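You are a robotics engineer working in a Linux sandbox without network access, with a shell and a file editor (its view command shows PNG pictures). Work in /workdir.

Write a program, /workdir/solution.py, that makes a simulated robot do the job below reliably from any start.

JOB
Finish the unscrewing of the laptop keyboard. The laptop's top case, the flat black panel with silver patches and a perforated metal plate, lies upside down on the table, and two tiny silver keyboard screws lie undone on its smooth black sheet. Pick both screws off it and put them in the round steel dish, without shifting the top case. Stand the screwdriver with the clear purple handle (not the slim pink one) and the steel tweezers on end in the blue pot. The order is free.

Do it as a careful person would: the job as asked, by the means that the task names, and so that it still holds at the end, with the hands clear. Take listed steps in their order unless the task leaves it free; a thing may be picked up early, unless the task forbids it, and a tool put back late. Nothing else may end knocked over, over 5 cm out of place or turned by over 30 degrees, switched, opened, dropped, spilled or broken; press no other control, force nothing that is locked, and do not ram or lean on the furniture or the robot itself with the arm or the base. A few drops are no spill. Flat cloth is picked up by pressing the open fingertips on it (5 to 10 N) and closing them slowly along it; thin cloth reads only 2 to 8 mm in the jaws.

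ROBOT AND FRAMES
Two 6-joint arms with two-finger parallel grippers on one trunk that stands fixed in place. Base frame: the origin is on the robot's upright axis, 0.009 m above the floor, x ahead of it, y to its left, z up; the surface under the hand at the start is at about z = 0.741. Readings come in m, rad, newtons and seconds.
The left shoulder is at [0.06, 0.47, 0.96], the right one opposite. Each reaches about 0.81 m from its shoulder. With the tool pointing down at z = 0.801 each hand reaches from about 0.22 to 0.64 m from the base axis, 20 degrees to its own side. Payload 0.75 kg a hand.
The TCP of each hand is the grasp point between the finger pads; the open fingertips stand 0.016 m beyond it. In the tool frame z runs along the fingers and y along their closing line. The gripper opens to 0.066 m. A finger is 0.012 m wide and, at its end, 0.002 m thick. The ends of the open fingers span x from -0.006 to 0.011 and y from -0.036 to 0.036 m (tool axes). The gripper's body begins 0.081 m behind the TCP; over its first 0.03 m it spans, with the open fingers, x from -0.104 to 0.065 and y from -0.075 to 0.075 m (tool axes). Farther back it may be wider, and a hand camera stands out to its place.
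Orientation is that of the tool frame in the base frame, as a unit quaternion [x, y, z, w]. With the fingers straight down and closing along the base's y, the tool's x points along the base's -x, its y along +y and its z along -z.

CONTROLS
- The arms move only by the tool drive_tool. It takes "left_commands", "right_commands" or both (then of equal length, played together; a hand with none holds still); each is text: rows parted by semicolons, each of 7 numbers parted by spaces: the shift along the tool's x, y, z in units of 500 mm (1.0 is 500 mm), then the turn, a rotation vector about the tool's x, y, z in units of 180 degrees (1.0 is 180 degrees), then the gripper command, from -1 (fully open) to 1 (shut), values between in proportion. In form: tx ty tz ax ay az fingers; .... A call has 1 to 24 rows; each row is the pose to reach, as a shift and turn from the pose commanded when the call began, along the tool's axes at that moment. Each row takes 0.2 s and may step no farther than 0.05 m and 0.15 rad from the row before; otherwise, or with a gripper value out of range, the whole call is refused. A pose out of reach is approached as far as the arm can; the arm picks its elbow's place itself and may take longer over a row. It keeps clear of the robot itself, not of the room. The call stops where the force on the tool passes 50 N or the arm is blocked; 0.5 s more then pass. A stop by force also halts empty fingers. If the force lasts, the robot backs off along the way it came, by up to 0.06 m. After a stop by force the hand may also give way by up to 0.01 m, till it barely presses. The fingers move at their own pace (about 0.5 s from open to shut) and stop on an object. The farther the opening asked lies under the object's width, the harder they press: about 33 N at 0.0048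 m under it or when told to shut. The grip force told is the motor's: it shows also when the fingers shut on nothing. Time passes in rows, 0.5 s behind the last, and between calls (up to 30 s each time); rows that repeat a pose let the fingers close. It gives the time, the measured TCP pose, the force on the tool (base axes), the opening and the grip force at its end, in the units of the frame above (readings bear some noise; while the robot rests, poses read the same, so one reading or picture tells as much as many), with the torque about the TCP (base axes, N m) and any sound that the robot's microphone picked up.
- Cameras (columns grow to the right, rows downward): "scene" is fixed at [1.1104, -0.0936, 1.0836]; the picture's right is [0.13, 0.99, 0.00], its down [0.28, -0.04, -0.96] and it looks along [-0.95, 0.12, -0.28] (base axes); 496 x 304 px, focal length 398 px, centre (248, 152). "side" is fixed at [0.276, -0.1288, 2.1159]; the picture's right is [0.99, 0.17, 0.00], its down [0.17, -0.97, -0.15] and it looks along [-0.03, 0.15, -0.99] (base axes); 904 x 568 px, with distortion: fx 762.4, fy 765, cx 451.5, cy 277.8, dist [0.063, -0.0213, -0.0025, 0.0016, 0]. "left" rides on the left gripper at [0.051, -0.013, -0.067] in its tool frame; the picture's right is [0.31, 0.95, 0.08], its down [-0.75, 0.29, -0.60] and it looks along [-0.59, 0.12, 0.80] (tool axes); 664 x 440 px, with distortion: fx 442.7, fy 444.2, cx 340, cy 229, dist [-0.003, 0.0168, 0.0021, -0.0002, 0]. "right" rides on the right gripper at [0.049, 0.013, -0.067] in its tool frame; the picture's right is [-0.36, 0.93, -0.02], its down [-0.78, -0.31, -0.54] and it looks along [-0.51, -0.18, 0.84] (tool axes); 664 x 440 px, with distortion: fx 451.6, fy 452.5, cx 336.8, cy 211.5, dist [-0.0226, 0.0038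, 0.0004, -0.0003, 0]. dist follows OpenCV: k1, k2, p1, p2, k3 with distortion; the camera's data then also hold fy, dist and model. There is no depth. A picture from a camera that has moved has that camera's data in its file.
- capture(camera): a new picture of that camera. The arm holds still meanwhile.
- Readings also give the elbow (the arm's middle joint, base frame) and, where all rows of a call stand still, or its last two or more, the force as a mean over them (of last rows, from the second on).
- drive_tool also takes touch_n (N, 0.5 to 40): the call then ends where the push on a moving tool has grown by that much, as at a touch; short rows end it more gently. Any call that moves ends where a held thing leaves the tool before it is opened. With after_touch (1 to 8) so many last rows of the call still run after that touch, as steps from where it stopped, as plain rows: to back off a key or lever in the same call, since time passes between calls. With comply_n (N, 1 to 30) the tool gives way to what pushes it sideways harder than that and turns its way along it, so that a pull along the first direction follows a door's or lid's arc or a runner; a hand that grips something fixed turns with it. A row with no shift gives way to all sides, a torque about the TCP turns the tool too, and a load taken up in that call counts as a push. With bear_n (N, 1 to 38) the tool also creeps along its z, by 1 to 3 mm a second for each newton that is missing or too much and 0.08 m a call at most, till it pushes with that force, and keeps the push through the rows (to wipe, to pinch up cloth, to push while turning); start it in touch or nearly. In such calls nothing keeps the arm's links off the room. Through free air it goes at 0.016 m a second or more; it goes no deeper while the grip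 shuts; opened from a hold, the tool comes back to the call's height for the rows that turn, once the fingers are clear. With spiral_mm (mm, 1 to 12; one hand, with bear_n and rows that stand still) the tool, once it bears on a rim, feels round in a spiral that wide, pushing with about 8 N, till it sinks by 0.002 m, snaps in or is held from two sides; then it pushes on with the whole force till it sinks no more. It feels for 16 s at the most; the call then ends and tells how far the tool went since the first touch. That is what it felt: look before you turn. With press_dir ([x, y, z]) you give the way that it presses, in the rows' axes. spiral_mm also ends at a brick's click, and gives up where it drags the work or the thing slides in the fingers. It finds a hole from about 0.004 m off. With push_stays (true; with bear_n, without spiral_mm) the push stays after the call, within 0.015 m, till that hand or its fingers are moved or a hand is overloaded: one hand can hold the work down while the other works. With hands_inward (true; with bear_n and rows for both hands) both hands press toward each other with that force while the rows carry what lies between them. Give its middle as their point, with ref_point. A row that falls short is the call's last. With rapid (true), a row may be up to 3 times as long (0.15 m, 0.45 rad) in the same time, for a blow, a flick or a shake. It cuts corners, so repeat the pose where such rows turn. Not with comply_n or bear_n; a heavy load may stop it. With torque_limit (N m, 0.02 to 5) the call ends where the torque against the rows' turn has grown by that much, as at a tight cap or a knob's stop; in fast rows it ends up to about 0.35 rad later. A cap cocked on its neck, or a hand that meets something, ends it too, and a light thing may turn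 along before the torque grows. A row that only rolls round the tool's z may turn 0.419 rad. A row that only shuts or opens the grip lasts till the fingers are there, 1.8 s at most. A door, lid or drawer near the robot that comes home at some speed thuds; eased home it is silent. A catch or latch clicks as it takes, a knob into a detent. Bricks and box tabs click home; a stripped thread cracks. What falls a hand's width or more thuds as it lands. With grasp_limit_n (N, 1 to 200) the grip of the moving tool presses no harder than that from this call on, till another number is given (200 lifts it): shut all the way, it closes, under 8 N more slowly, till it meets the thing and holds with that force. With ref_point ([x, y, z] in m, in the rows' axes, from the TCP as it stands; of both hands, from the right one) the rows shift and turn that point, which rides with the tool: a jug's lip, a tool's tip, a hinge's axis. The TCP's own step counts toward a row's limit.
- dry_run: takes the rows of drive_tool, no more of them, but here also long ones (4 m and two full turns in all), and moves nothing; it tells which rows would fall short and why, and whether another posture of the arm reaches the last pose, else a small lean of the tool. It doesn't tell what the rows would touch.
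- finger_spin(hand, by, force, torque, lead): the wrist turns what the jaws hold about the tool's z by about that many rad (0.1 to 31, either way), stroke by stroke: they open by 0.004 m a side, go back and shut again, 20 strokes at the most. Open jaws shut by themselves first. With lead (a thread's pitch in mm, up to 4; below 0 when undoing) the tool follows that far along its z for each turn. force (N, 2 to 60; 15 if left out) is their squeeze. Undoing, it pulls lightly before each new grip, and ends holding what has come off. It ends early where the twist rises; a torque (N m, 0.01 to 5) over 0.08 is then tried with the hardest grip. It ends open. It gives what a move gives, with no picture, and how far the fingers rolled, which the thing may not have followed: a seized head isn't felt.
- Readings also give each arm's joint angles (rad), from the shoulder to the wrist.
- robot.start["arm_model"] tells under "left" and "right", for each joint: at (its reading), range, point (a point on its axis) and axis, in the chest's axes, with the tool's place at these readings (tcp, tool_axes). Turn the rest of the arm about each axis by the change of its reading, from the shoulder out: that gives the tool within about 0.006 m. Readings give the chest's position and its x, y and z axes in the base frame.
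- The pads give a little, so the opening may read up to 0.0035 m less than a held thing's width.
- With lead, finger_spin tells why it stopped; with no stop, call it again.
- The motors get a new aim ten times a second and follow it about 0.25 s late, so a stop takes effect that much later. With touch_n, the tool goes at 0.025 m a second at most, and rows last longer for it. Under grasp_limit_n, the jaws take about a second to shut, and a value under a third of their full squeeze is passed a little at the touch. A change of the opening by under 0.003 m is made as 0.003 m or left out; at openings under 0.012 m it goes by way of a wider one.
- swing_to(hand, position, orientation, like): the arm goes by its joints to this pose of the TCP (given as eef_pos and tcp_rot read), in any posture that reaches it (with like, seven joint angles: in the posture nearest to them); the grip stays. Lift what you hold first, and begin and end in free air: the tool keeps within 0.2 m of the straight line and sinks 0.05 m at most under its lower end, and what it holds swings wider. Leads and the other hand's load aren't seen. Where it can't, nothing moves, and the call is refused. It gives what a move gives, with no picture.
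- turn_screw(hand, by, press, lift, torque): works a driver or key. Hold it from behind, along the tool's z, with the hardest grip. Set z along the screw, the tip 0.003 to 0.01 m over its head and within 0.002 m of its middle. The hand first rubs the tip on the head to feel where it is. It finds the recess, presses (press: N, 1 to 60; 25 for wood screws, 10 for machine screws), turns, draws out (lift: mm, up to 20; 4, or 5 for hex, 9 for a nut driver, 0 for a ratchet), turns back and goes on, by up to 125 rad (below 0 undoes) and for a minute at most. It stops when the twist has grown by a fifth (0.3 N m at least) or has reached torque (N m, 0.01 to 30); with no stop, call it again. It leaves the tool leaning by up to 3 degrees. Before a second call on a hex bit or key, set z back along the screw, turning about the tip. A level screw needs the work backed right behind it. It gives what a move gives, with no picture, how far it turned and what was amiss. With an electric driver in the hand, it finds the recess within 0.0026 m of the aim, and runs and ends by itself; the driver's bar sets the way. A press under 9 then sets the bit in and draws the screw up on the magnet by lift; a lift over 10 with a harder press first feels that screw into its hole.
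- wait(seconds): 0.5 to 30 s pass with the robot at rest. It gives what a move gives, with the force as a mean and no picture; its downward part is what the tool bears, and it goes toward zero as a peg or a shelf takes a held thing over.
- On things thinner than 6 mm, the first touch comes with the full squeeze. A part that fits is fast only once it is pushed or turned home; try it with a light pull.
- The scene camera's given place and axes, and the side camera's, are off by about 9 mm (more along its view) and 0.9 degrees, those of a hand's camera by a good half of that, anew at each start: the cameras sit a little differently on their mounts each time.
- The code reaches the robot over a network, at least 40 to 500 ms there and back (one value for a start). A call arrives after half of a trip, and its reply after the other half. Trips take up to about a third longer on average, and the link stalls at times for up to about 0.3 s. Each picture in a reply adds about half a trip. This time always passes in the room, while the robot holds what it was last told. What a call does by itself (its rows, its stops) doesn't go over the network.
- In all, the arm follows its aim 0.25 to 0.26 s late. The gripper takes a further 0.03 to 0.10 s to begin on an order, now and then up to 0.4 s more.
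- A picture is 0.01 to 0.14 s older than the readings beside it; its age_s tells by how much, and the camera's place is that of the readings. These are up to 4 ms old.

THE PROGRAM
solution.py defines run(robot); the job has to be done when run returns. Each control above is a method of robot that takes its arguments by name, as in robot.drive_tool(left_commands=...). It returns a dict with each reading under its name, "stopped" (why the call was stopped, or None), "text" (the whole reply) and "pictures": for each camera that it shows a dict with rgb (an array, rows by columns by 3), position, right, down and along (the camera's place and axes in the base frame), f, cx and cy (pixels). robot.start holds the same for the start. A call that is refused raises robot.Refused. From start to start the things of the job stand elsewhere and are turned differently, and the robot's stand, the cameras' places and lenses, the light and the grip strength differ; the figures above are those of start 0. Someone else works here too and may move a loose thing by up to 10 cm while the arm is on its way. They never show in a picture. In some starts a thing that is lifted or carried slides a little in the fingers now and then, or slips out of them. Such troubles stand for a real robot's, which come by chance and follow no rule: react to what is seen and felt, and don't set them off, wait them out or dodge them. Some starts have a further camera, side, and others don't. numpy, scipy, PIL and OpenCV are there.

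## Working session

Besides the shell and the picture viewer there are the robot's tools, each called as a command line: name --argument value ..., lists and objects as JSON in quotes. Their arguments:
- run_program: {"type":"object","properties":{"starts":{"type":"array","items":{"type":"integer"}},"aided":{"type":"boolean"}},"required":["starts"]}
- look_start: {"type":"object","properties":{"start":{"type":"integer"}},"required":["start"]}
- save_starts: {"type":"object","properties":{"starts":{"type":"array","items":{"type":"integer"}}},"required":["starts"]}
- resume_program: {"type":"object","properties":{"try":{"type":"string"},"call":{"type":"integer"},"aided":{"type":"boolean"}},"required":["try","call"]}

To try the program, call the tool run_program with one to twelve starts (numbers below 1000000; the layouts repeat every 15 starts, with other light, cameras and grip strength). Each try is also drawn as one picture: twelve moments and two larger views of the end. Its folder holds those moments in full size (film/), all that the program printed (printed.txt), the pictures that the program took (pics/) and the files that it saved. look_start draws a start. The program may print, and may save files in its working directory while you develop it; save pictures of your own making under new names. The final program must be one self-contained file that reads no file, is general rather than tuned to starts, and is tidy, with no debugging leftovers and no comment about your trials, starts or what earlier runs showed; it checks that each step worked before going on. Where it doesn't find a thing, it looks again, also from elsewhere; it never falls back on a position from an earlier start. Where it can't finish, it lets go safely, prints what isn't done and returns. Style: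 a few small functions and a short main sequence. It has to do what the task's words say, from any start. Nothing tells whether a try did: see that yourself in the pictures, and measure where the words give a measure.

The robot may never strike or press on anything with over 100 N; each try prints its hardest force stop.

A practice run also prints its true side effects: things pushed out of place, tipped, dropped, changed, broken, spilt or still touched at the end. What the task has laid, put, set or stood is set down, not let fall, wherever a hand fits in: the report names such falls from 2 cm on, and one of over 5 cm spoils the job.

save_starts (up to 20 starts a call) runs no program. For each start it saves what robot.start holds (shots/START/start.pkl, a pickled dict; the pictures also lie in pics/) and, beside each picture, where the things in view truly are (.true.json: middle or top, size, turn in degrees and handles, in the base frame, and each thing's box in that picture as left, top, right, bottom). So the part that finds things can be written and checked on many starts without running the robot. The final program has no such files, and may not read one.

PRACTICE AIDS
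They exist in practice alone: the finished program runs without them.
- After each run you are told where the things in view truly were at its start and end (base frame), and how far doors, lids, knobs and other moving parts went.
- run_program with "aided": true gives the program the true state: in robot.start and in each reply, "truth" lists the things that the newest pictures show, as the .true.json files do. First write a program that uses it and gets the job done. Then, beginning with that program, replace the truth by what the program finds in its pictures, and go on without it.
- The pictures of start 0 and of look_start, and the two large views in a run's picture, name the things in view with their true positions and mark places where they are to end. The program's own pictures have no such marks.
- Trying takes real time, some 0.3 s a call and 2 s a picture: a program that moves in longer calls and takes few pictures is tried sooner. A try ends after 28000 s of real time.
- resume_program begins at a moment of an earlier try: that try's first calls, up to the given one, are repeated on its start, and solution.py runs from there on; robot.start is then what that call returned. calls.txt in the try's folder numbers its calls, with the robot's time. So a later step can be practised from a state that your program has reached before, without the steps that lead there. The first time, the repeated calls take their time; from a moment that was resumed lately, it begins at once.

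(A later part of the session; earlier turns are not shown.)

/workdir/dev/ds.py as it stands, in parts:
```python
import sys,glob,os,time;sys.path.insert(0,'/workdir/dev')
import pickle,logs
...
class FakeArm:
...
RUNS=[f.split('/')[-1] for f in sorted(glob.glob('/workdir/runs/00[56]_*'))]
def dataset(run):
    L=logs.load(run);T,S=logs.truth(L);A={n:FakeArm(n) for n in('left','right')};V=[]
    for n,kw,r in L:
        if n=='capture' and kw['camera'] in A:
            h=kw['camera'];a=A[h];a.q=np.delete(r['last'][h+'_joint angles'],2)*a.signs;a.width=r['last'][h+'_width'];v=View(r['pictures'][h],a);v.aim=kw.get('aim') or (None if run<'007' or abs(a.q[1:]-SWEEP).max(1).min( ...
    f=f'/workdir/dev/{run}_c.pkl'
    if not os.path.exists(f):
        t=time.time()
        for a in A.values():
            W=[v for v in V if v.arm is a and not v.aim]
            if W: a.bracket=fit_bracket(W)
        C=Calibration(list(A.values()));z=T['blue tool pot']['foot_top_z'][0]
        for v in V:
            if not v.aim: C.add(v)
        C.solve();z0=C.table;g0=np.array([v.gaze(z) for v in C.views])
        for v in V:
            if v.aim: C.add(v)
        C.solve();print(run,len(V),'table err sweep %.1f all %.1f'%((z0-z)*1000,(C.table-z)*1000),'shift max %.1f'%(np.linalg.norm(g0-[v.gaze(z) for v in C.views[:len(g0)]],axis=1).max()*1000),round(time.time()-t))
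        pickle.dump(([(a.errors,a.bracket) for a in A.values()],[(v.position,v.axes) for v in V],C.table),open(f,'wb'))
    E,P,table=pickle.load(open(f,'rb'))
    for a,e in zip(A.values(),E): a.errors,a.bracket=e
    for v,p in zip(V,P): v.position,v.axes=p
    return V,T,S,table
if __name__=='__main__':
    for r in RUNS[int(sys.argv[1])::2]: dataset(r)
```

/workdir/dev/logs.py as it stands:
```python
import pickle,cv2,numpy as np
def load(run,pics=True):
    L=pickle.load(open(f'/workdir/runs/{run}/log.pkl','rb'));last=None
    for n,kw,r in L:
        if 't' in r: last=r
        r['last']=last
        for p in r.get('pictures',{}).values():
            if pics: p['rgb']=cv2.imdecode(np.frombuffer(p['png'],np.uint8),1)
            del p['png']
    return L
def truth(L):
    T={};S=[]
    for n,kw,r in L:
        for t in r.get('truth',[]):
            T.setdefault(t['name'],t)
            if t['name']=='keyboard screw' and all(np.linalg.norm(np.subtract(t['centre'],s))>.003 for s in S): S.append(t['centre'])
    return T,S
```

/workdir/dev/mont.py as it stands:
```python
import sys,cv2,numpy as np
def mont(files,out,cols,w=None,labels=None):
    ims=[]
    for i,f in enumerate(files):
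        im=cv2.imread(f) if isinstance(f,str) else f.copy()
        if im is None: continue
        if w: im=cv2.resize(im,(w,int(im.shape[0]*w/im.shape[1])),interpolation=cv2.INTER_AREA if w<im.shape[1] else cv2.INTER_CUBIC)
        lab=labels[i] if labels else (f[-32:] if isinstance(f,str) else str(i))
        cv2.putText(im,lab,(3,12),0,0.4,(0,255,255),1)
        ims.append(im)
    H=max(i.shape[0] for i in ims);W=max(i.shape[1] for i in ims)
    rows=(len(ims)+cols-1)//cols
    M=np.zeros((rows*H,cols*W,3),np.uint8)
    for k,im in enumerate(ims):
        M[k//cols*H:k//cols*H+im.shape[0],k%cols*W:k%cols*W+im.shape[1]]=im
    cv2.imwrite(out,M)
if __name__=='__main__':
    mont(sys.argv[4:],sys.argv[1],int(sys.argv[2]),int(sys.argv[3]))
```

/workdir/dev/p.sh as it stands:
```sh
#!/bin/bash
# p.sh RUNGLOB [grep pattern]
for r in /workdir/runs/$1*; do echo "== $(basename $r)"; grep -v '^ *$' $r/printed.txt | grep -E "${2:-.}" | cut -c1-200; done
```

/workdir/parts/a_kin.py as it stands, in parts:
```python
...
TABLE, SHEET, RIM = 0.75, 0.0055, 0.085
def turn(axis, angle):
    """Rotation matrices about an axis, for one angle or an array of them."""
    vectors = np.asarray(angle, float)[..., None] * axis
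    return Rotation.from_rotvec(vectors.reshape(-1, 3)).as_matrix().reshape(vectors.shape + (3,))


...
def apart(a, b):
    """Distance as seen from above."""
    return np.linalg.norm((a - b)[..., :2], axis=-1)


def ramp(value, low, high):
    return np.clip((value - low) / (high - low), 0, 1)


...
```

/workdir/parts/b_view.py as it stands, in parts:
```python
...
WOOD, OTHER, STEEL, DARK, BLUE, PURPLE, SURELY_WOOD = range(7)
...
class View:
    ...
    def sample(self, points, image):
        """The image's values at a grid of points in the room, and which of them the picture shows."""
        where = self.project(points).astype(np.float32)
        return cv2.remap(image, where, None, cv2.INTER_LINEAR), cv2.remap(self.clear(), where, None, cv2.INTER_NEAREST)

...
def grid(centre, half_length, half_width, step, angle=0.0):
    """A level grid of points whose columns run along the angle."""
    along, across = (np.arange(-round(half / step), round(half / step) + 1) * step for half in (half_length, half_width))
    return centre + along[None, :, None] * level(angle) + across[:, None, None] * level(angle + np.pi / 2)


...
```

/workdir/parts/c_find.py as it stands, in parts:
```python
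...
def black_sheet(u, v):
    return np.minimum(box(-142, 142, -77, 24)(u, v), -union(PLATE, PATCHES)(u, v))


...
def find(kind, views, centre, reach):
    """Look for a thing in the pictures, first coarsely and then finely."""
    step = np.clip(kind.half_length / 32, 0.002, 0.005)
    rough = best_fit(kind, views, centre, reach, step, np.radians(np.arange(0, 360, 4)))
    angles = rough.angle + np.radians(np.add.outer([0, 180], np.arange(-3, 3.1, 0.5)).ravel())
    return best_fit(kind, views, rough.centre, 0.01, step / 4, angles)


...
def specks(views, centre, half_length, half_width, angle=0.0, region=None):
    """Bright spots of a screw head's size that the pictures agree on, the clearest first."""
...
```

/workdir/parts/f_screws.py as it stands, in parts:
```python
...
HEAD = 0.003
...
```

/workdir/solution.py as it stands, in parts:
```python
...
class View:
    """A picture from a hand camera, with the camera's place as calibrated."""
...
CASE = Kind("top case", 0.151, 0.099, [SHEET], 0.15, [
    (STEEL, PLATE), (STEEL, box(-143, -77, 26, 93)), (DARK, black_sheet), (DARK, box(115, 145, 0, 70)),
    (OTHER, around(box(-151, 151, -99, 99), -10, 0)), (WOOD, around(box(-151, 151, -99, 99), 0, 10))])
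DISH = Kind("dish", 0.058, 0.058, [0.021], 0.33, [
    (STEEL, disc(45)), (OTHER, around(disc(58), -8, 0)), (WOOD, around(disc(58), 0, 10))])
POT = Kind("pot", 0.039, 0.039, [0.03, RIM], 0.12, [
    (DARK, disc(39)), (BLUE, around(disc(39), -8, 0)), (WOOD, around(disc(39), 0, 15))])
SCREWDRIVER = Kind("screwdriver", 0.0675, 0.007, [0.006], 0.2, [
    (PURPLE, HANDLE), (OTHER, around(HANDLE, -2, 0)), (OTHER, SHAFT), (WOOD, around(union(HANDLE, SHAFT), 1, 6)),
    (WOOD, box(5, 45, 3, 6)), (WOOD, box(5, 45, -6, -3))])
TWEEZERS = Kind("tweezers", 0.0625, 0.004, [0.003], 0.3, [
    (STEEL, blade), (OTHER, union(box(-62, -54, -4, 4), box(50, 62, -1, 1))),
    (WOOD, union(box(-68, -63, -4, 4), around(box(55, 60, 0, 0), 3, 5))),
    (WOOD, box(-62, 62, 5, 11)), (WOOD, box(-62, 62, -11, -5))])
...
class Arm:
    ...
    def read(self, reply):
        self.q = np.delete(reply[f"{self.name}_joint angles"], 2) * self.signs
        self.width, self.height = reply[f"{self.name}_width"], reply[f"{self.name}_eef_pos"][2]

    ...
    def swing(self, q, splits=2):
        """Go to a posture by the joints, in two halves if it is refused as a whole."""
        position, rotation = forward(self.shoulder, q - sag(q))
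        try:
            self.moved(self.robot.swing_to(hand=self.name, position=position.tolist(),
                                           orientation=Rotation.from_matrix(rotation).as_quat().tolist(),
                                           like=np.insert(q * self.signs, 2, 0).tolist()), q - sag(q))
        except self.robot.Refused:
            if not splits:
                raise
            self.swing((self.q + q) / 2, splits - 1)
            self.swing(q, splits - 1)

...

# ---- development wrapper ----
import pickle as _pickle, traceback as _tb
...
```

View /workdir/start0/pics/000_scene.png

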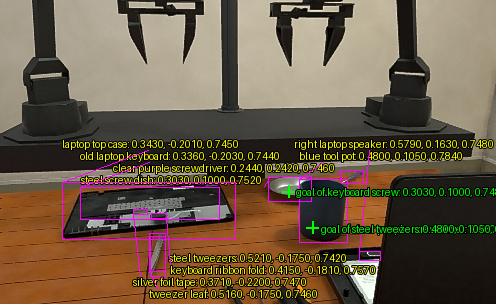

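```bash
cd /workdir && python dev/mont.py v/m.png 2 664 runs/012_start0/pics/090_right.png runs/012_start0/pics/114_right.png && dev/p.sh 012_start28 'hover|shifted|touch|eased|width|at |down|END|:' | cut -c1-170
```

```text
== 012_start28
117 hover []
first screw into the dish: the screw is not between the fingers
144 hover []
first screw into the dish: the screw is not between the fingers
172 hover [array([-2.046 , -0.2525, -0.    ])]
186 touch [-1.1 -0.4 -2.5  0.  -1.8 -0.1 -1.9 -2.1 -1.8  0.  -0.1  0. ] 9.86
186 eased 0.2
186 at [-1.21  1.13 -1.82]
189 width 3.7
205 touch [-0.5 -1.3 -3.5 -3.8 -0.5 -0.4  0.  -0.2] 8.91
206 eased 0.2
239 hover [array([-1.5498, -0.3135, -0.    ])]
248 touch [-1.5 -0.8 -3.2 -0.3 -3.2 -0.1 -1.9 -1.4 -0.5  0.   0.1] 11.25
249 eased 0.2
249 at [-0.38  2.01 -2.05]
251 width 3.7
267 touch [-1.5 -1.3 -1.  -4.9 -0.6 -1.8  0.  -0.1 -0.1] 12.56
268 eased 0.7
297 shifted 68
304 touch [-2.6 -0.5 -2.9 -3.3  0.  -5.2  0.1 -0.1  0. ] 5.02
305 eased 7.1
305 at [-3.13 -4.26 -7.6 ]
307 width 0.0
tweezers into the pot: the fingers are empty
334 shifted 0
342 touch [-4.5 -1.7 -0.9 -3.9 -1.7 -0.2 -4.3  0.  -0.1  0. ] 9.96
342 eased 1.6
342 at [ 0.66 -0.23 -1.2 ]
345 width 7.7
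362 touch [-1.8 -3.  -0.2 -4.  -0.1 -0.9 -2.5 -0.5  0.  -0.3  0. ] 11.03
363 eased 0.2
tweezers into the pot: the tweezers is not where it was seen
412 shifted 29
421 touch [ 0.  -2.6 -2.2 -1.1 -1.8 -1.  -0.4 -3.7  0.  -0.1  0. ] 11.07
422 eased 0.1
422 at [-0.97  0.04 -1.  ]
424 width 9.7
439 down 0.47 [ 0.85 -0.49 -0.21] [ 2.11 -0.82  5.87] <627 162 820 y152.0 t75 z[0.753, 0.887]>
452 END <628 161 808 y145.0 t52 z[0.75, 0.866]> <621 166 793 y119.0 t0 z[0.751, 0.836]>
569 shifted 0
579 touch [ 0.  -3.4 -0.7 -1.1 -1.4 -3.  -0.3 -2.2 -1.2  0.   0.   0. ] 15.71
579 eased 0.1
579 at [-0.48  2.1  -1.14]
582 width 7.7
595 down -0.15 [ 0.83 -0.48 -0.28] [ 0.48 -0.51  2.59] <626 163 816 y150.0 t76 z[0.755, 0.877]>
608 END <622 156 807 y132.0 t113 z[0.756, 0.858]> <623 165 793 y119.0 t0 z[0.751, 0.836]>
```

View /workdir/v/m.png

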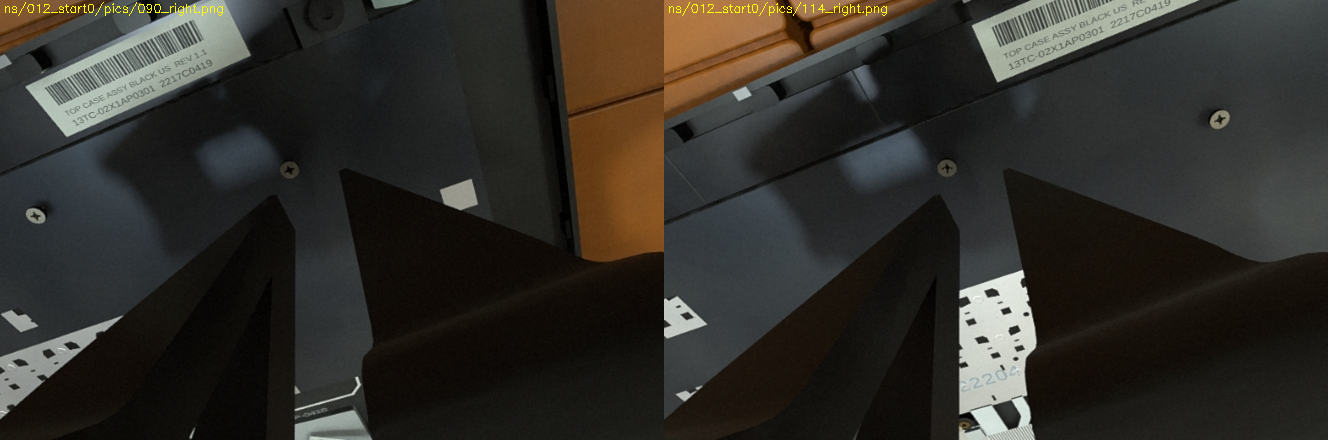

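```bash
cd /workdir && cat > dev/wrap.py <<'EOF'


# ---- development wrapper ----
import pickle as _pickle, traceback as _tb, time as _time
np.set_printoptions(precision=4, suppress=True, linewidth=170)
def trace(*a): print('%.0f/%d' % (REC.t, len(REC.log) - 1), *[np.round(x, 2 if np.max(np.abs(x), initial=0) < 20 else 1) if isinstance(x, (np.ndarray, float, np.floating)) else x for x in a])
def truly(kind):
    if kind == 'screw': return ' '.join('<%d %d %.1f t%s>' % (*np.multiply(t['centre'], 1000), t.get('tilt')) for t in REC.screws)
    t = REC.T.get({'top case': 'laptop top case', 'dish': 'steel screw dish', 'pot': 'blue tool pot', 'screwdriver': 'clear purple screwdriver', 'tweezers': 'steel tweezers'}[kind.name])
    return '<%d %d %d y%s t%s z%s>' % (*np.round(np.multiply(t['centre'], 1000)), t.get('yaw'), t.get('tilt'), t.get('foot_top_z')) if t else ''
def _light(x):
    if isinstance(x, View): return ('View', REC.ids[id(x.rgb)][0], x.arm.name, x.arm.bracket.copy(), {k: v for k, v in x.__dict__.items() if k in ('q', 'width', 'focal', 'middle', 'dist', 'mount', 'mount_axes', 'position', 'axes')})
    if isinstance(x, Kind): return ('Kind', x.name)
    if isinstance(x, (list, tuple)): return [_light(y) for y in x]
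    return None if callable(x) else x
def _watch(name):
    f = globals()[name]
    def g(*a, **k):
        r = f(*a, **k); REC.seen.append((name, len(REC.log) - 1, _light(a), _light(r))); return r
    globals()[name] = g
for _n in ('specks', 'find', 'shifted', 'describe'):
    if _n in globals(): _watch(_n)
def note(name, *a): REC.seen.append((name, len(REC.log) - 1, _light(a), None))
class _Rec:
    def __init__(s, robot):
        s._r = robot; s.start = robot.start; s.Refused = robot.Refused; s.log = []; s.seen = []; s.ids = {}; s.T = {}; s.screws = []; s.t = 0; s.keep('start', {}, robot.start)
    def keep(s, n, kw, r):
        c = dict(r); c['pictures'] = {k: dict(p, rgb=None) for k, p in r.get('pictures', {}).items()}
        for k, p in r.get('pictures', {}).items():
            c['pictures'][k]['png'] = cv2.imencode('.png', p['rgb'])[1].tobytes(); s.ids[id(p['rgb'])] = len(s.log), p['rgb']
        s.log.append((n, kw, c)); s.t = r.get('t', s.t)
        for t in r.get('truth', []): s.T[t['name']] = t
        s.screws = [t for t in r.get('truth', []) if t['name'] == 'keyboard screw'] or s.screws
    def __getattr__(s, n):
        def f(**kw):
            try: r = getattr(s._r, n)(**kw)
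            except s.Refused as e:
                print('REFUSED', n, str(e)[:300]); raise
            s.keep(n, kw, r)
            if r.get('stopped'): print('STOPPED', len(s.log) - 1, r['stopped'])
            return r
        return f
_run = run
def run(robot):
    global REC
    REC = _Rec(robot); t0 = _time.time()
    try: _run(REC)
    except Exception: print(_tb.format_exc())
    finally:
        _pickle.dump(REC.log, open('log.pkl', 'wb')); _pickle.dump(REC.seen, open('seen.pkl', 'wb'))
    trace('real time', _time.time() - t0, 'cpu', _time.process_time())
    print(' \n' * 1500)
EOF
cat > dev/replay.py <<'EOF'
"""replay.py RUN : re-runs the run's own solution.py on its logged replies, with the present wrapper; writes seen.pkl"""
import sys,os,pickle;sys.path.insert(0,'/workdir/dev')
import logs,cv2
cv2.setNumThreads(1)
class Stop(BaseException): pass
class Robot:
    class Refused(Exception): pass
    def __init__(s,L,until=None): s.L=L;s.i=1;s.start=L[0][2];s.until=until or len(L)
    def __getattr__(s,n):
        def f(**kw):
            if s.i>=s.until: raise Stop
            m,k,r=s.L[s.i]
            if n=='swing_to' and (m!=n or max(abs(a-b) for a,b in zip(k['position'],kw['position']))>2e-3): raise s.Refused('replayed')
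            assert m==n,(s.i,m,n)
            s.i+=1;return r
        return f
def program(run):
    src=open(f'/workdir/runs/{run}/solution.py').read().split('# ---- development wrapper')[0]+open('/workdir/dev/wrap.py').read()
    G={'__name__':'sol'};exec(compile(src,'sol','exec'),G);return G
def replay(run,G,until=None):
    G['REC']=G['_Rec'](Robot(logs.load(run),until))
    try: G['_run'](G['REC'])
    except Stop: pass
    return G['REC']
if __name__=='__main__':
    run=sys.argv[1];G=program(run)
    fb=G['fit_bracket']
    def f(v):
        r=fb(v);print('BRACKET',v[0].arm.name,len(v),v[0].arm.bracket*1000,r*1000,[x.width for x in v]);return r
    G['fit_bracket']=f
    try: replay(run,G)
    finally: pickle.dump(G['REC'].seen,open(f'/workdir/runs/{run}/seen.pkl','wb'))
EOF
cat >> dev/ds.py <<'EOF'
def seen(run,names=None):
    """Recorded calls of the perception functions: (name, call index, args, result), with Views rebuilt."""
    L=logs.load(run);K={k.name:k for k in (CASE,DISH,POT,SCREWDRIVER,TWEEZERS)}
    def heavy(x):
        if isinstance(x,tuple) and x[0]=='View':
            v=View.__new__(View);v.__dict__.update(x[4]);v.arm=FakeArm(x[2]);v.arm.bracket=x[3];v.index=x[1];v.rgb=list(L[x[1]][2]['pictures'].values())[0]['rgb'];v.truth=L[x[1]][2].get('truth',[]);return v
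        if isinstance(x,tuple) and x[0]=='Kind': return K[x[1]]
        return [heavy(y) for y in x] if isinstance(x,list) else x
    return L,[(n,i,heavy(a),r) for n,i,a,r in pickle.load(open(f'/workdir/runs/{run}/seen.pkl','rb')) if not names or n in names]
EOF
export OMP_NUM_THREADS=1; (timeout 560 python dev/replay.py 012_start0 > v/r0.txt 2>&1 &) ; time timeout 560 python dev/replay.py 012_start28 > v/r28.txt 2>&1; grep BRACKET v/r0.txt v/r28.txt; tail -n 2 v/r0.txt v/r28.txt | cut -c1-200
```

```text
v/r28.txt:BRACKET left 12 [0. 0. 0.] [ 5.7602 -0.8843 -3.5944] [0.066, 0.066, 0.066, 0.066, 0.066, 0.066, 0.066, 0.066, 0.066, 0.066, 0.066, 0.066]
v/r28.txt:BRACKET right 11 [0. 0. 0.] [ 2.5368  4.2805 -0.3298] [0.066, 0.066, 0.066, 0.066, 0.066, 0.066, 0.066, 0.066, 0.066, 0.066, 0.066]
v/r28.txt:BRACKET left 12 [ 5.7602 -0.8843 -3.5944] [ 5.5984  0.514  -3.7112] [0.066, 0.066, 0.066, 0.066, 0.066, 0.066, 0.066, 0.066, 0.066, 0.066, 0.066, 0.066]
v/r28.txt:BRACKET right 10 [ 2.5368  4.2805 -0.3298] [ 2.6851  4.8603 -0.0129] [0.066, 0.066, 0.066, 0.066, 0.066, 0.066, 0.066, 0.066, 0.066, 0.066]
==> v/r0.txt <==

==> v/r28.txt <==
608/468 END <622 156 807 y132.0 t113 z[0.756, 0.858]> <623 165 793 y119.0 t0 z[0.751, 0.836]>
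Done.
real	1m49.760s
user	1m45.239s
sys	0m3.818s
```

```bash
cd /workdir && cat > dev/t5.py <<'EOF'
from ds import *
ims=[]
L,S=seen('012_start28',['shifted','specks'])
for n,i,a,r in S:
    if n=='specks' and len(a[0])==1: ims.append(a[0][0].rgb[...,::-1])
    if n=='shifted': ims.append(a[1].rgb[...,::-1])
mont(ims,'/workdir/v/m.png',4,400)
EOF
cd dev && python t5.py; sleep 300; grep BRACKET ../v/r0.txt; cd ..; dev/p.sh 012_start0 | tail -22 | cut -c1-150
```

```text
BRACKET left 8 [0. 0. 0.] [-3.0672 -0.5224 12.912 ] [0.0659, 0.0659, 0.0659, 0.0659, 0.0659, 0.0659, 0.0659, 0.0659]
BRACKET right 10 [0. 0. 0.] [-1.2675  6.4045  3.0653] [0.0659, 0.0659, 0.0659, 0.0659, 0.0659, 0.0659, 0.0659, 0.0659, 0.0659, 0.0659]
BRACKET left 8 [-3.0672 -0.5224 12.912 ] [ 50.2038 -16.5703 -82.4378] [0.0279, 0.0279, 0.0279, 0.0279, 0.0279, 0.0279, 0.0279, 0.0279]
BRACKET right 10 [-1.2675  6.4045  3.0653] [-1.4989  6.6331  3.3741] [0.0659, 0.0659, 0.0659, 0.0659, 0.0659, 0.0659, 0.0659, 0.0659, 0.0659, 0.0659]
1084 locate pot [479.3 101.8 742.4] 0.0 0.14 <480 105 784 y-110.0 t0 z[0.741, 0.826]>
1092 locate pot [355.3 157.3 742.4] 0.0 0.01 <480 105 784 y-110.0 t0 z[0.741, 0.826]>
1097 locate pot [492.3 131.3 743.1] 0.0 0.34 <480 105 784 y-110.0 t0 z[0.741, 0.826]>
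1103 locate screwdriver [231.8 256.6 743.1] 310.5 0.46 <244 242 746 y-50.0 t2 z[0.737, 0.755]>
1108 locate screwdriver [221.3 263.9 743.1] 316.5 0.8 <244 242 746 y-50.0 t2 z[0.737, 0.755]>
1108 plan 1.32 left 0.11 [0. 0.] 1.0
screwdriver into the pot: a move is out of reach
1120 plan 1.32 left 0.11 [0. 0.] 1.0
1132 locate pot [433.8 109.3 743.8] 0.0 0.06 <480 105 784 y-110.0 t0 z[0.741, 0.826]>
1139 locate pot [441.3  97.8 744.4] 0.0 0.26 <480 105 784 y-110.0 t0 z[0.741, 0.826]>
1146 locate screwdriver [235.5 262.9 744.5] 310.5 0.69 <244 242 746 y-50.0 t2 z[0.737, 0.755]>
1146 plan 1.74 left 0.11 [-5.   -3.98] 1.0
1163 line_up 4 [ 0.74 -0.42  0.  ]
1163 shifted 377
screwdriver into the pot: the screwdriver has been moved
1165 plan 1.74 left 0.11 [-5.   -3.98] 1.0
1174 locate pot [387.3  96.8 745.1] 0.0 0.11 <480 105 784 y-110.0 t0 z[0.741, 0.826]>
1181 locate pot [493.8 103.3 745.4] 0.0 0.11 <480 105 784 y-110.0 t0 z[0.741, 0.826]>
1187 locate pot [487.8  92.8 745.3] 0.0 0.2 <480 105 784 y-110.0 t0 z[0.741, 0.826]>
1195 locate pot [461.8 146.3 745.5] 0.0 0.05 <480 105 784 y-110.0 t0 z[0.741, 0.826]>
screwdriver into the pot: the pot is not where it was seen
Not done: first screw into the dish, second screw into the dish, screwdriver into the pot
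```

View /workdir/v/m.png

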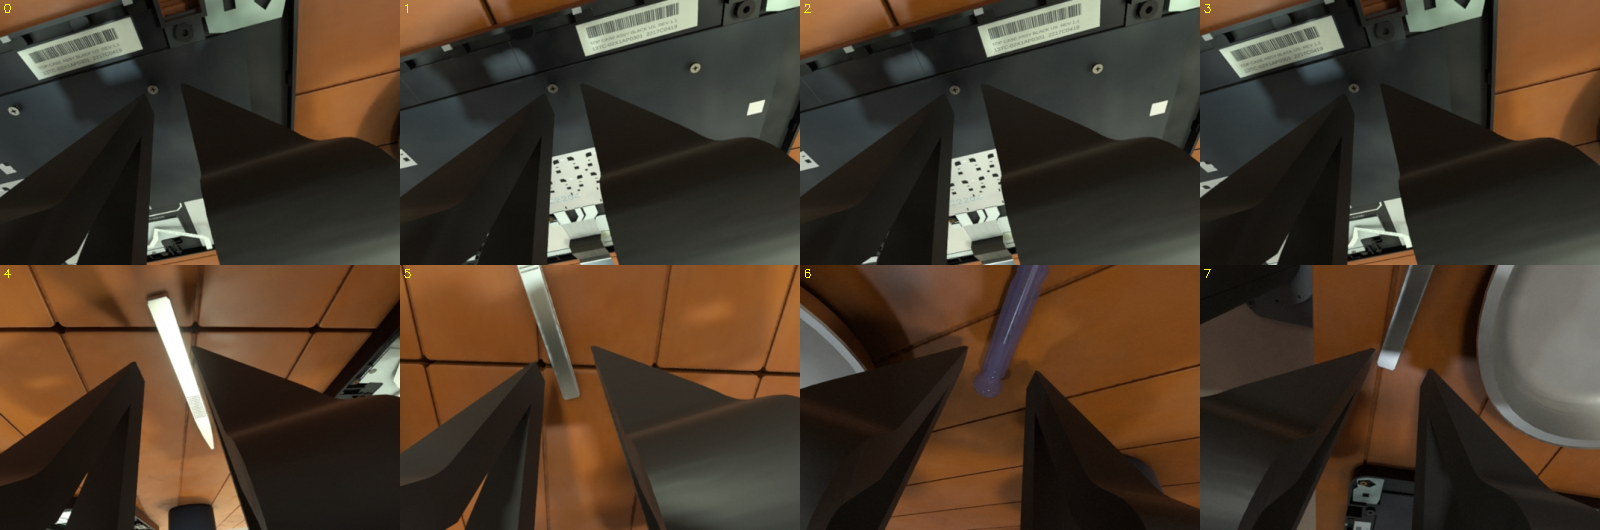

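```bash
cd /workdir && cat > dev/t5.py <<'EOF'
from ds import *
def sc(view,centre,ch,close):
    step=.00025;points=grid(centre,.012,.012,step)
    ring = np.uint8(abs(np.hypot(*np.mgrid[-17:18, -17:18]) - 16) < 0.7)
    rgb, seen = view.sample(points, view.rgb)
    light = np.log(rgb[..., ch] + np.float32(15))
    if close: light=cv2.morphologyEx(light,cv2.MORPH_CLOSE,np.ones((7,7)))
    head = cv2.filter2D(light, -1, ramp(np.hypot(*np.mgrid[-10:11, -10:11]), 10, 5) / 183.2)
    rim = cv2.dilate(cv2.GaussianBlur(light, (0, 0), 2), ring)
    s=(head-rim)[28:-28,28:-28];i=np.unravel_index(s.argmax(),s.shape)
    return s.max(),cv2.distanceTransform(seen,cv2.DIST_C,3)[i[0]+28,i[1]+28]
ims=[]
for run in ('012_start28','012_start0'):
  L,S=seen(run,['shifted','specks','find'])
  for n,i,a,r in S:
    if n=='specks' and len(a[0])==1 and i<400: print(i,np.array([sc(a[0][0],a[1],ch,cl)[0] for cl in (0,1) for ch in (0,2)]),sc(a[0][0],a[1],0,1)[1])
    if n=='find': kind=a[0];f0=r
    if n=='shifted' and i<700:
        f=find(kind,a[:2],f0[0],.02);print(i,kind.name,r,round(f0[2],2),round(f.score,2),(f.centre-f0[0])@turn(Z,f0[1])*1000,np.degrees(f.angle-f0[1]))
        ims+=[np.vstack([v.sample(a[2],v.rgb)[0][...,::-1] for v in a[:2]]+[np.dstack([v.sample(a[2],v.materials)[0][...,WOOD]*v.sample(a[2],v.materials)[1]]*3) for v in a[:2]])]
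mont(ims,'/workdir/v/m.png',5,300)
EOF
cd dev && python t5.py
```

```text
93 [0.4  0.22 0.52 0.35] 8.0
110 [0.32 0.13 0.46 0.3 ] 10.0
129 [0.38 0.19 0.51 0.33] 12.0
187 [0.34 0.15 0.5  0.32] 12.0
233 tweezers False 0.61 0.45 [ 0.82 -1.15  0.  ] -0.5000000000000071
261 tweezers False 0.72 0.7 [ 1.97 -0.33  0.  ] 0.49999999999999434
322 screwdriver False 0.48 0.53 [-4.21  0.61  0.  ] -0.49999999999999434
437 tweezers False 0.79 0.58 [-0.96 -0.27  0.  ] 0.0
76 [ 0.09 -0.09  0.27 -0.03] 15.0
96 [0.33 0.09 0.45 0.22] 18.0
114 [0.26 0.02 0.39 0.18] 16.0
134 [ 0.18 -0.02  0.33  0.04] 12.0
154 [ 0.17 -0.08  0.29 -0.01] 12.0
178 [ 0.17 -0.06  0.32  0.01] 12.0
199 [ 0.16 -0.11  0.28 -0.02] 14.0
217 [ 0.18 -0.09  0.3   0.  ] 15.0
237 [0.27 0.06 0.42 0.24] 12.0
258 [0.28 0.05 0.4  0.19] 14.0
275 tweezers False 0.78 0.69 [0.47 0.53 0.  ] 0.0
318 screwdriver True 0.44 0.39 [-5.27  0.29  0.  ] 0.0
336 screwdriver True 0.48 0.41 [-4.86 -0.05  0.  ] 0.0
355 screwdriver True 0.53 0.41 [-4.86 -0.05  0.  ] 0.0
373 screwdriver True 0.52 0.39 [-5.2  -0.45  0.  ] 0.4999999999999689
390 screwdriver True 0.51 0.4 [-6.75  0.16  0.  ] 0.0
696 screwdriver True 0.69 0.44 [-1.49 -0.12  0.  ] 0.9999999999999887
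```

View /workdir/v/m.png

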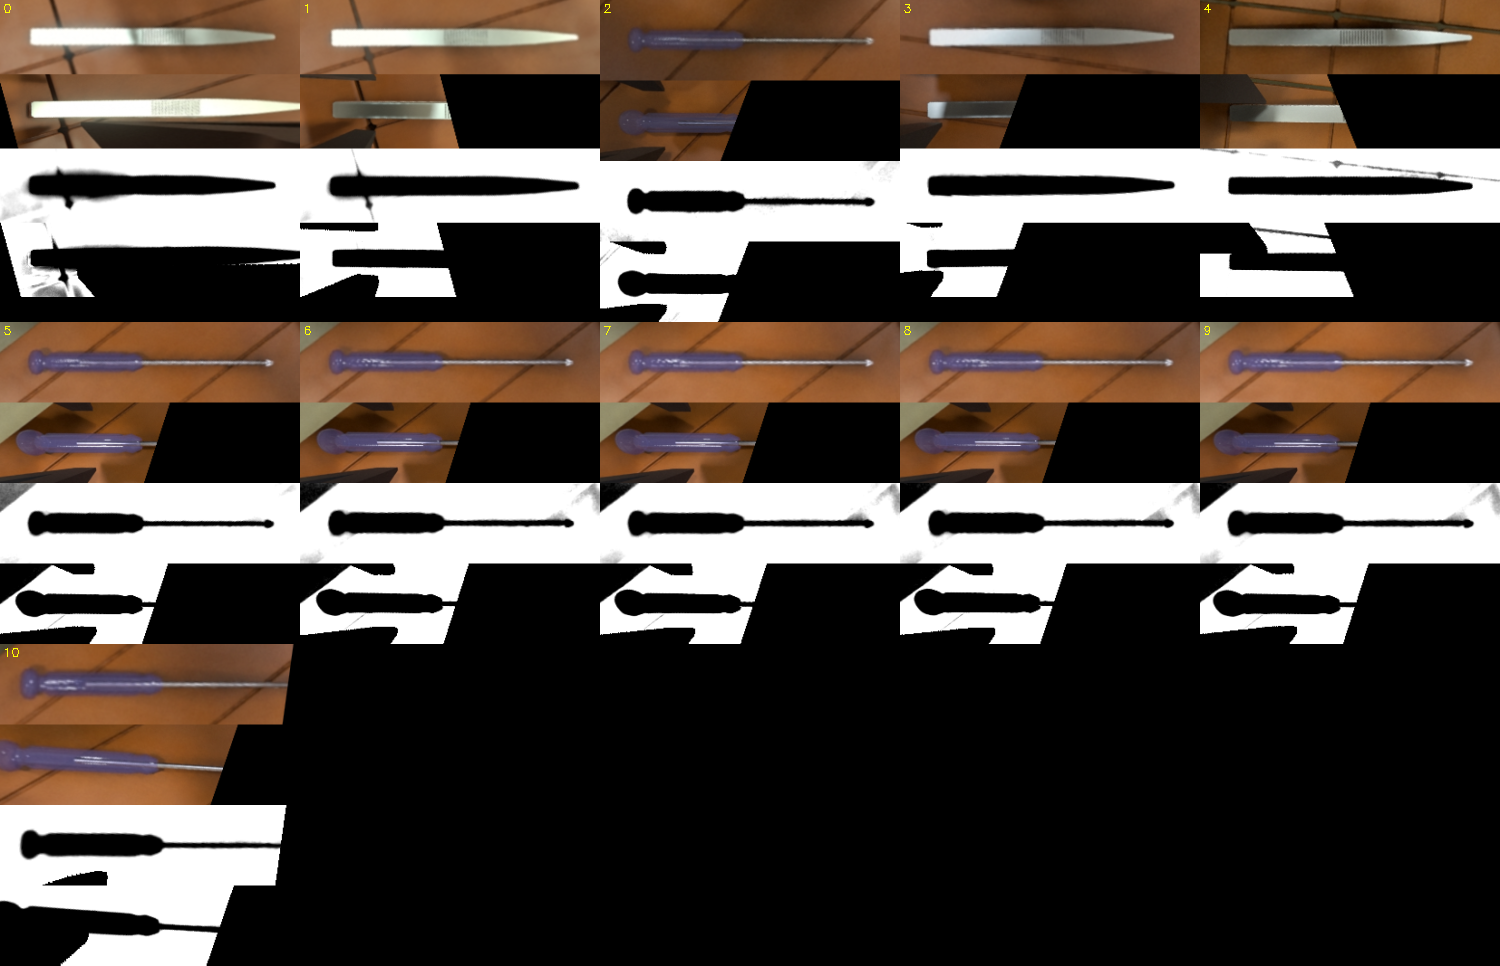

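```bash
cd /workdir && cat > dev/t6.py <<'EOF'
from ds import *
def scoremap(views,points,ch,close):
    scores=[]
    ring = np.uint8(abs(np.hypot(*np.mgrid[-17:18, -17:18]) - 16) < 0.7)
    for view in views:
        rgb, seen = view.sample(points, view.rgb)
        light = np.log(rgb + np.float32(15))
        if close: light=cv2.morphologyEx(light,cv2.MORPH_CLOSE,np.ones((7,7)))
        head = cv2.filter2D(light, -1, ramp(np.hypot(*np.mgrid[-10:11, -10:11]), 10, 5) / 183.2)
        rim = cv2.dilate(cv2.GaussianBlur(light, (0, 0), 2), ring)
        scores.append(np.ma.array((head - rim)[...,ch].max(-1), mask=cv2.erode(seen, np.ones((9, 9))) == 0))
    return np.ma.median(np.ma.stack(scores), 0).filled(0)
for run in RUNS:
    V,T,S,table=dataset(run);c=np.array(T['laptop top case']['centre']);c[2]=table
    case=find(CASE,V,c,.02)
    W=[v for v in V if v.aim and 'screw' in v.aim and 'driver' not in v.aim and 'dish' not in v.aim][:2] or [v for v in V if v.aim and 'case' in v.aim][:2]
    pts=grid(case.centre+Z*(SHEET+HEAD),.15,.085,.00025,case.angle);m=black_sheet(*np.moveaxis(1000*grid(0,.15,.085,.00025)[...,:2],-1,0))+1>0
    out=[]
    for ch,cl in (([2],0),([0],0),([0],1),([0,2],1)):
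        s=scoremap(W,pts,ch,cl)*m;near=[apart(pts,np.array(x))<.009 for x in S]
        out+=[min(s[n].max() for n in near),s[~np.any(near,0)].max()]
    print(run,len(W),np.array(out))
EOF
cd dev && python t6.py; cd ..; python - <<'EOF'
import json,cv2,glob,sys
sys.path.insert(0,'dev')
from mont import mont
ims=[]
for s in range(15,35):
    f=glob.glob(f'shots/{s}/pics/*scene.png')[0];im=cv2.imread(f)
    J=json.load(open(f.replace('.png','.true.json')));J=J if isinstance(J,list) else J.get('things',J)
    for t in J:
        if t['name']=='blue tool pot':
            b=t.get('box');cv2.rectangle(im,(int(b[0]),int(b[1])),(int(b[2]),int(b[3])),(0,255,0))
    ims.append(im)
mont(ims,'v/m.png',5,330,[str(s) for s in range(15,35)])
EOF
```

```text
005_start28 2 [0.49 0.04 0.68 0.03 0.74 0.03 0.74 0.03]
005_start6 2 [0.41 0.05 0.58 0.06 0.58 0.06 0.58 0.06]
006_start40 2 [0.4  0.02 0.59 0.01 0.69 0.02 0.69 0.02]
006_start41 2 [0.45 0.38 0.59 0.47 0.6  0.5  0.6  0.5 ]
006_start42 2 [0.39 0.06 0.58 0.08 0.65 0.08 0.65 0.08]
006_start44 2 [0.46 0.04 0.62 0.06 0.69 0.05 0.69 0.05]
006_start45 2 [0.38 0.03 0.59 0.06 0.69 0.06 0.69 0.06]
006_start46 2 [0.49 0.02 0.67 0.02 0.79 0.02 0.79 0.02]
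006_start47 2 [0.45 0.   0.66 0.   0.78 0.01 0.78 0.01]
006_start48 2 [0.41 0.05 0.63 0.04 0.65 0.01 0.65 0.01]
006_start49 2 [0.48 0.01 0.68 0.01 0.73 0.01 0.73 0.01]
006_start50 2 [0.44 0.01 0.66 0.03 0.76 0.03 0.76 0.03]
006_start52 2 [0.47 0.01 0.66 0.03 0.7  0.02 0.7  0.02]
006_start53 2 [0.46 0.05 0.62 0.06 0.67 0.06 0.67 0.06]
```

View /workdir/v/m.png

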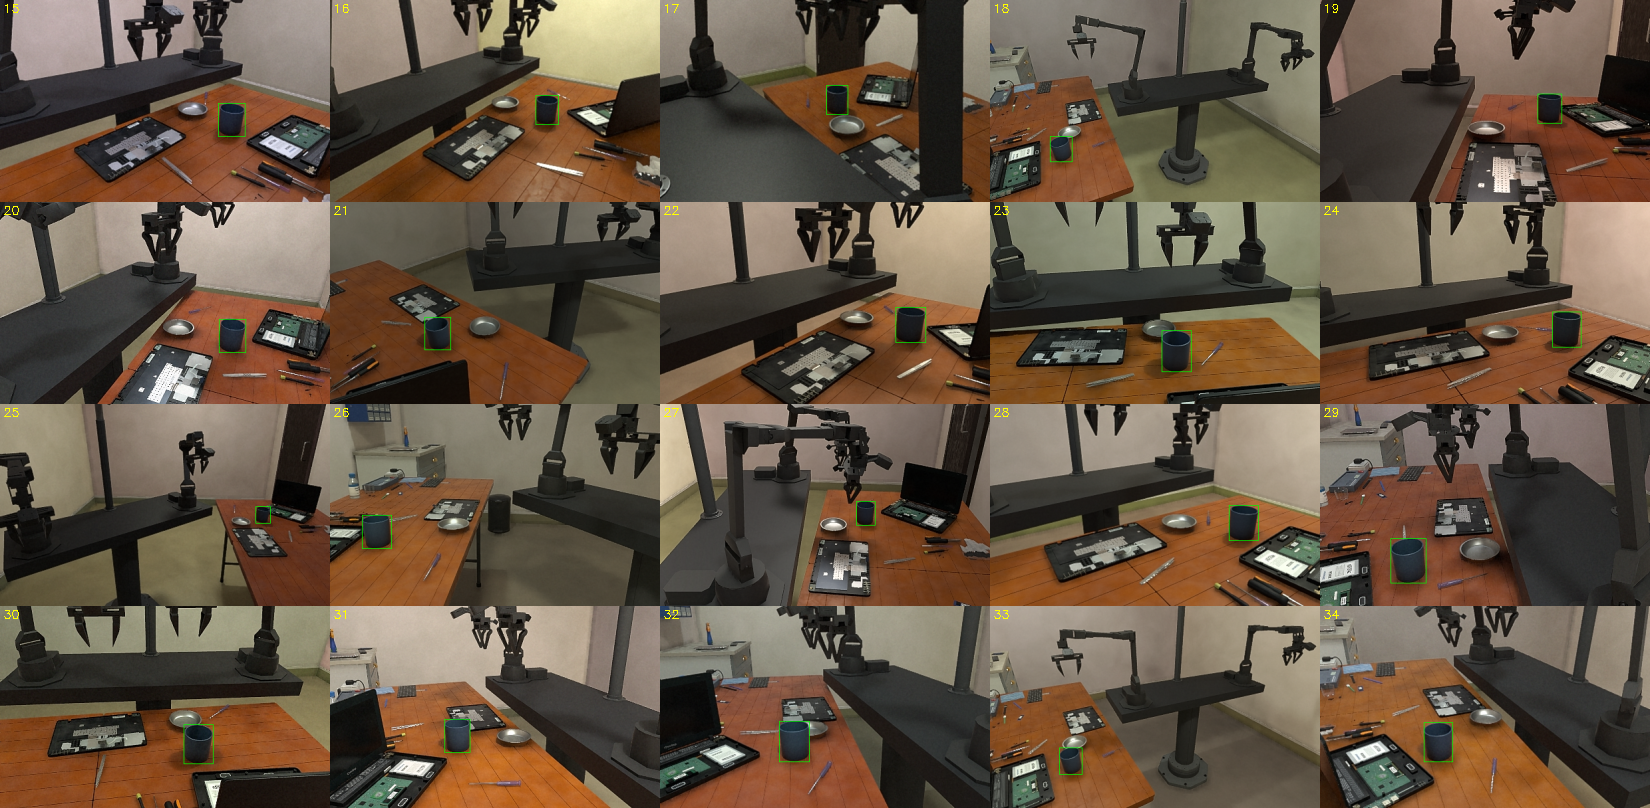

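```bash
cd /workdir/dev && cat > t7.py <<'EOF'
from ds import *
V,T,S,table=dataset('006_start41');c=np.array(T['laptop top case']['centre']);c[2]=table
case=find(CASE,V,c,.02)
W=[v for v in V if v.aim and 'screw' in v.aim and 'driver' not in v.aim and 'dish' not in v.aim][:2] or [v for v in V if v.aim and 'case' in v.aim][:2]
pts=grid(case.centre+Z*(SHEET+HEAD),.16,.11,.0005,case.angle)
print([(h-case.centre)@turn(Z,case.angle)*1000 for h in specks(W,case.centre+Z*(SHEET+HEAD),.15,.085,case.angle,lambda u,v:black_sheet(u,v)+1)],[(np.array(h)-case.centre)@turn(Z,case.angle)*1000 for h in S])
m=np.uint8(black_sheet(*np.moveaxis(1000*grid(0,.16,.11,.0005)[...,:2],-1,0))+1>0);e=m-cv2.erode(m,None)
ims=[]
for v in W:
    im,s=v.sample(pts,v.rgb);im=im[...,::-1].copy();im[e>0]=(0,255,0);im[s==0]//=2;ims.append(im[::-1])
mont(ims,'/workdir/v/m.png',2)
EOF
python t7.py
```

```text
[array([-94.25, -56.25,   8.5 ]), array([-30.  , -72.25,   8.5 ])] [array([-23.88, -67.55,   4.95]), array([-88.18, -50.97,   4.95])]
```

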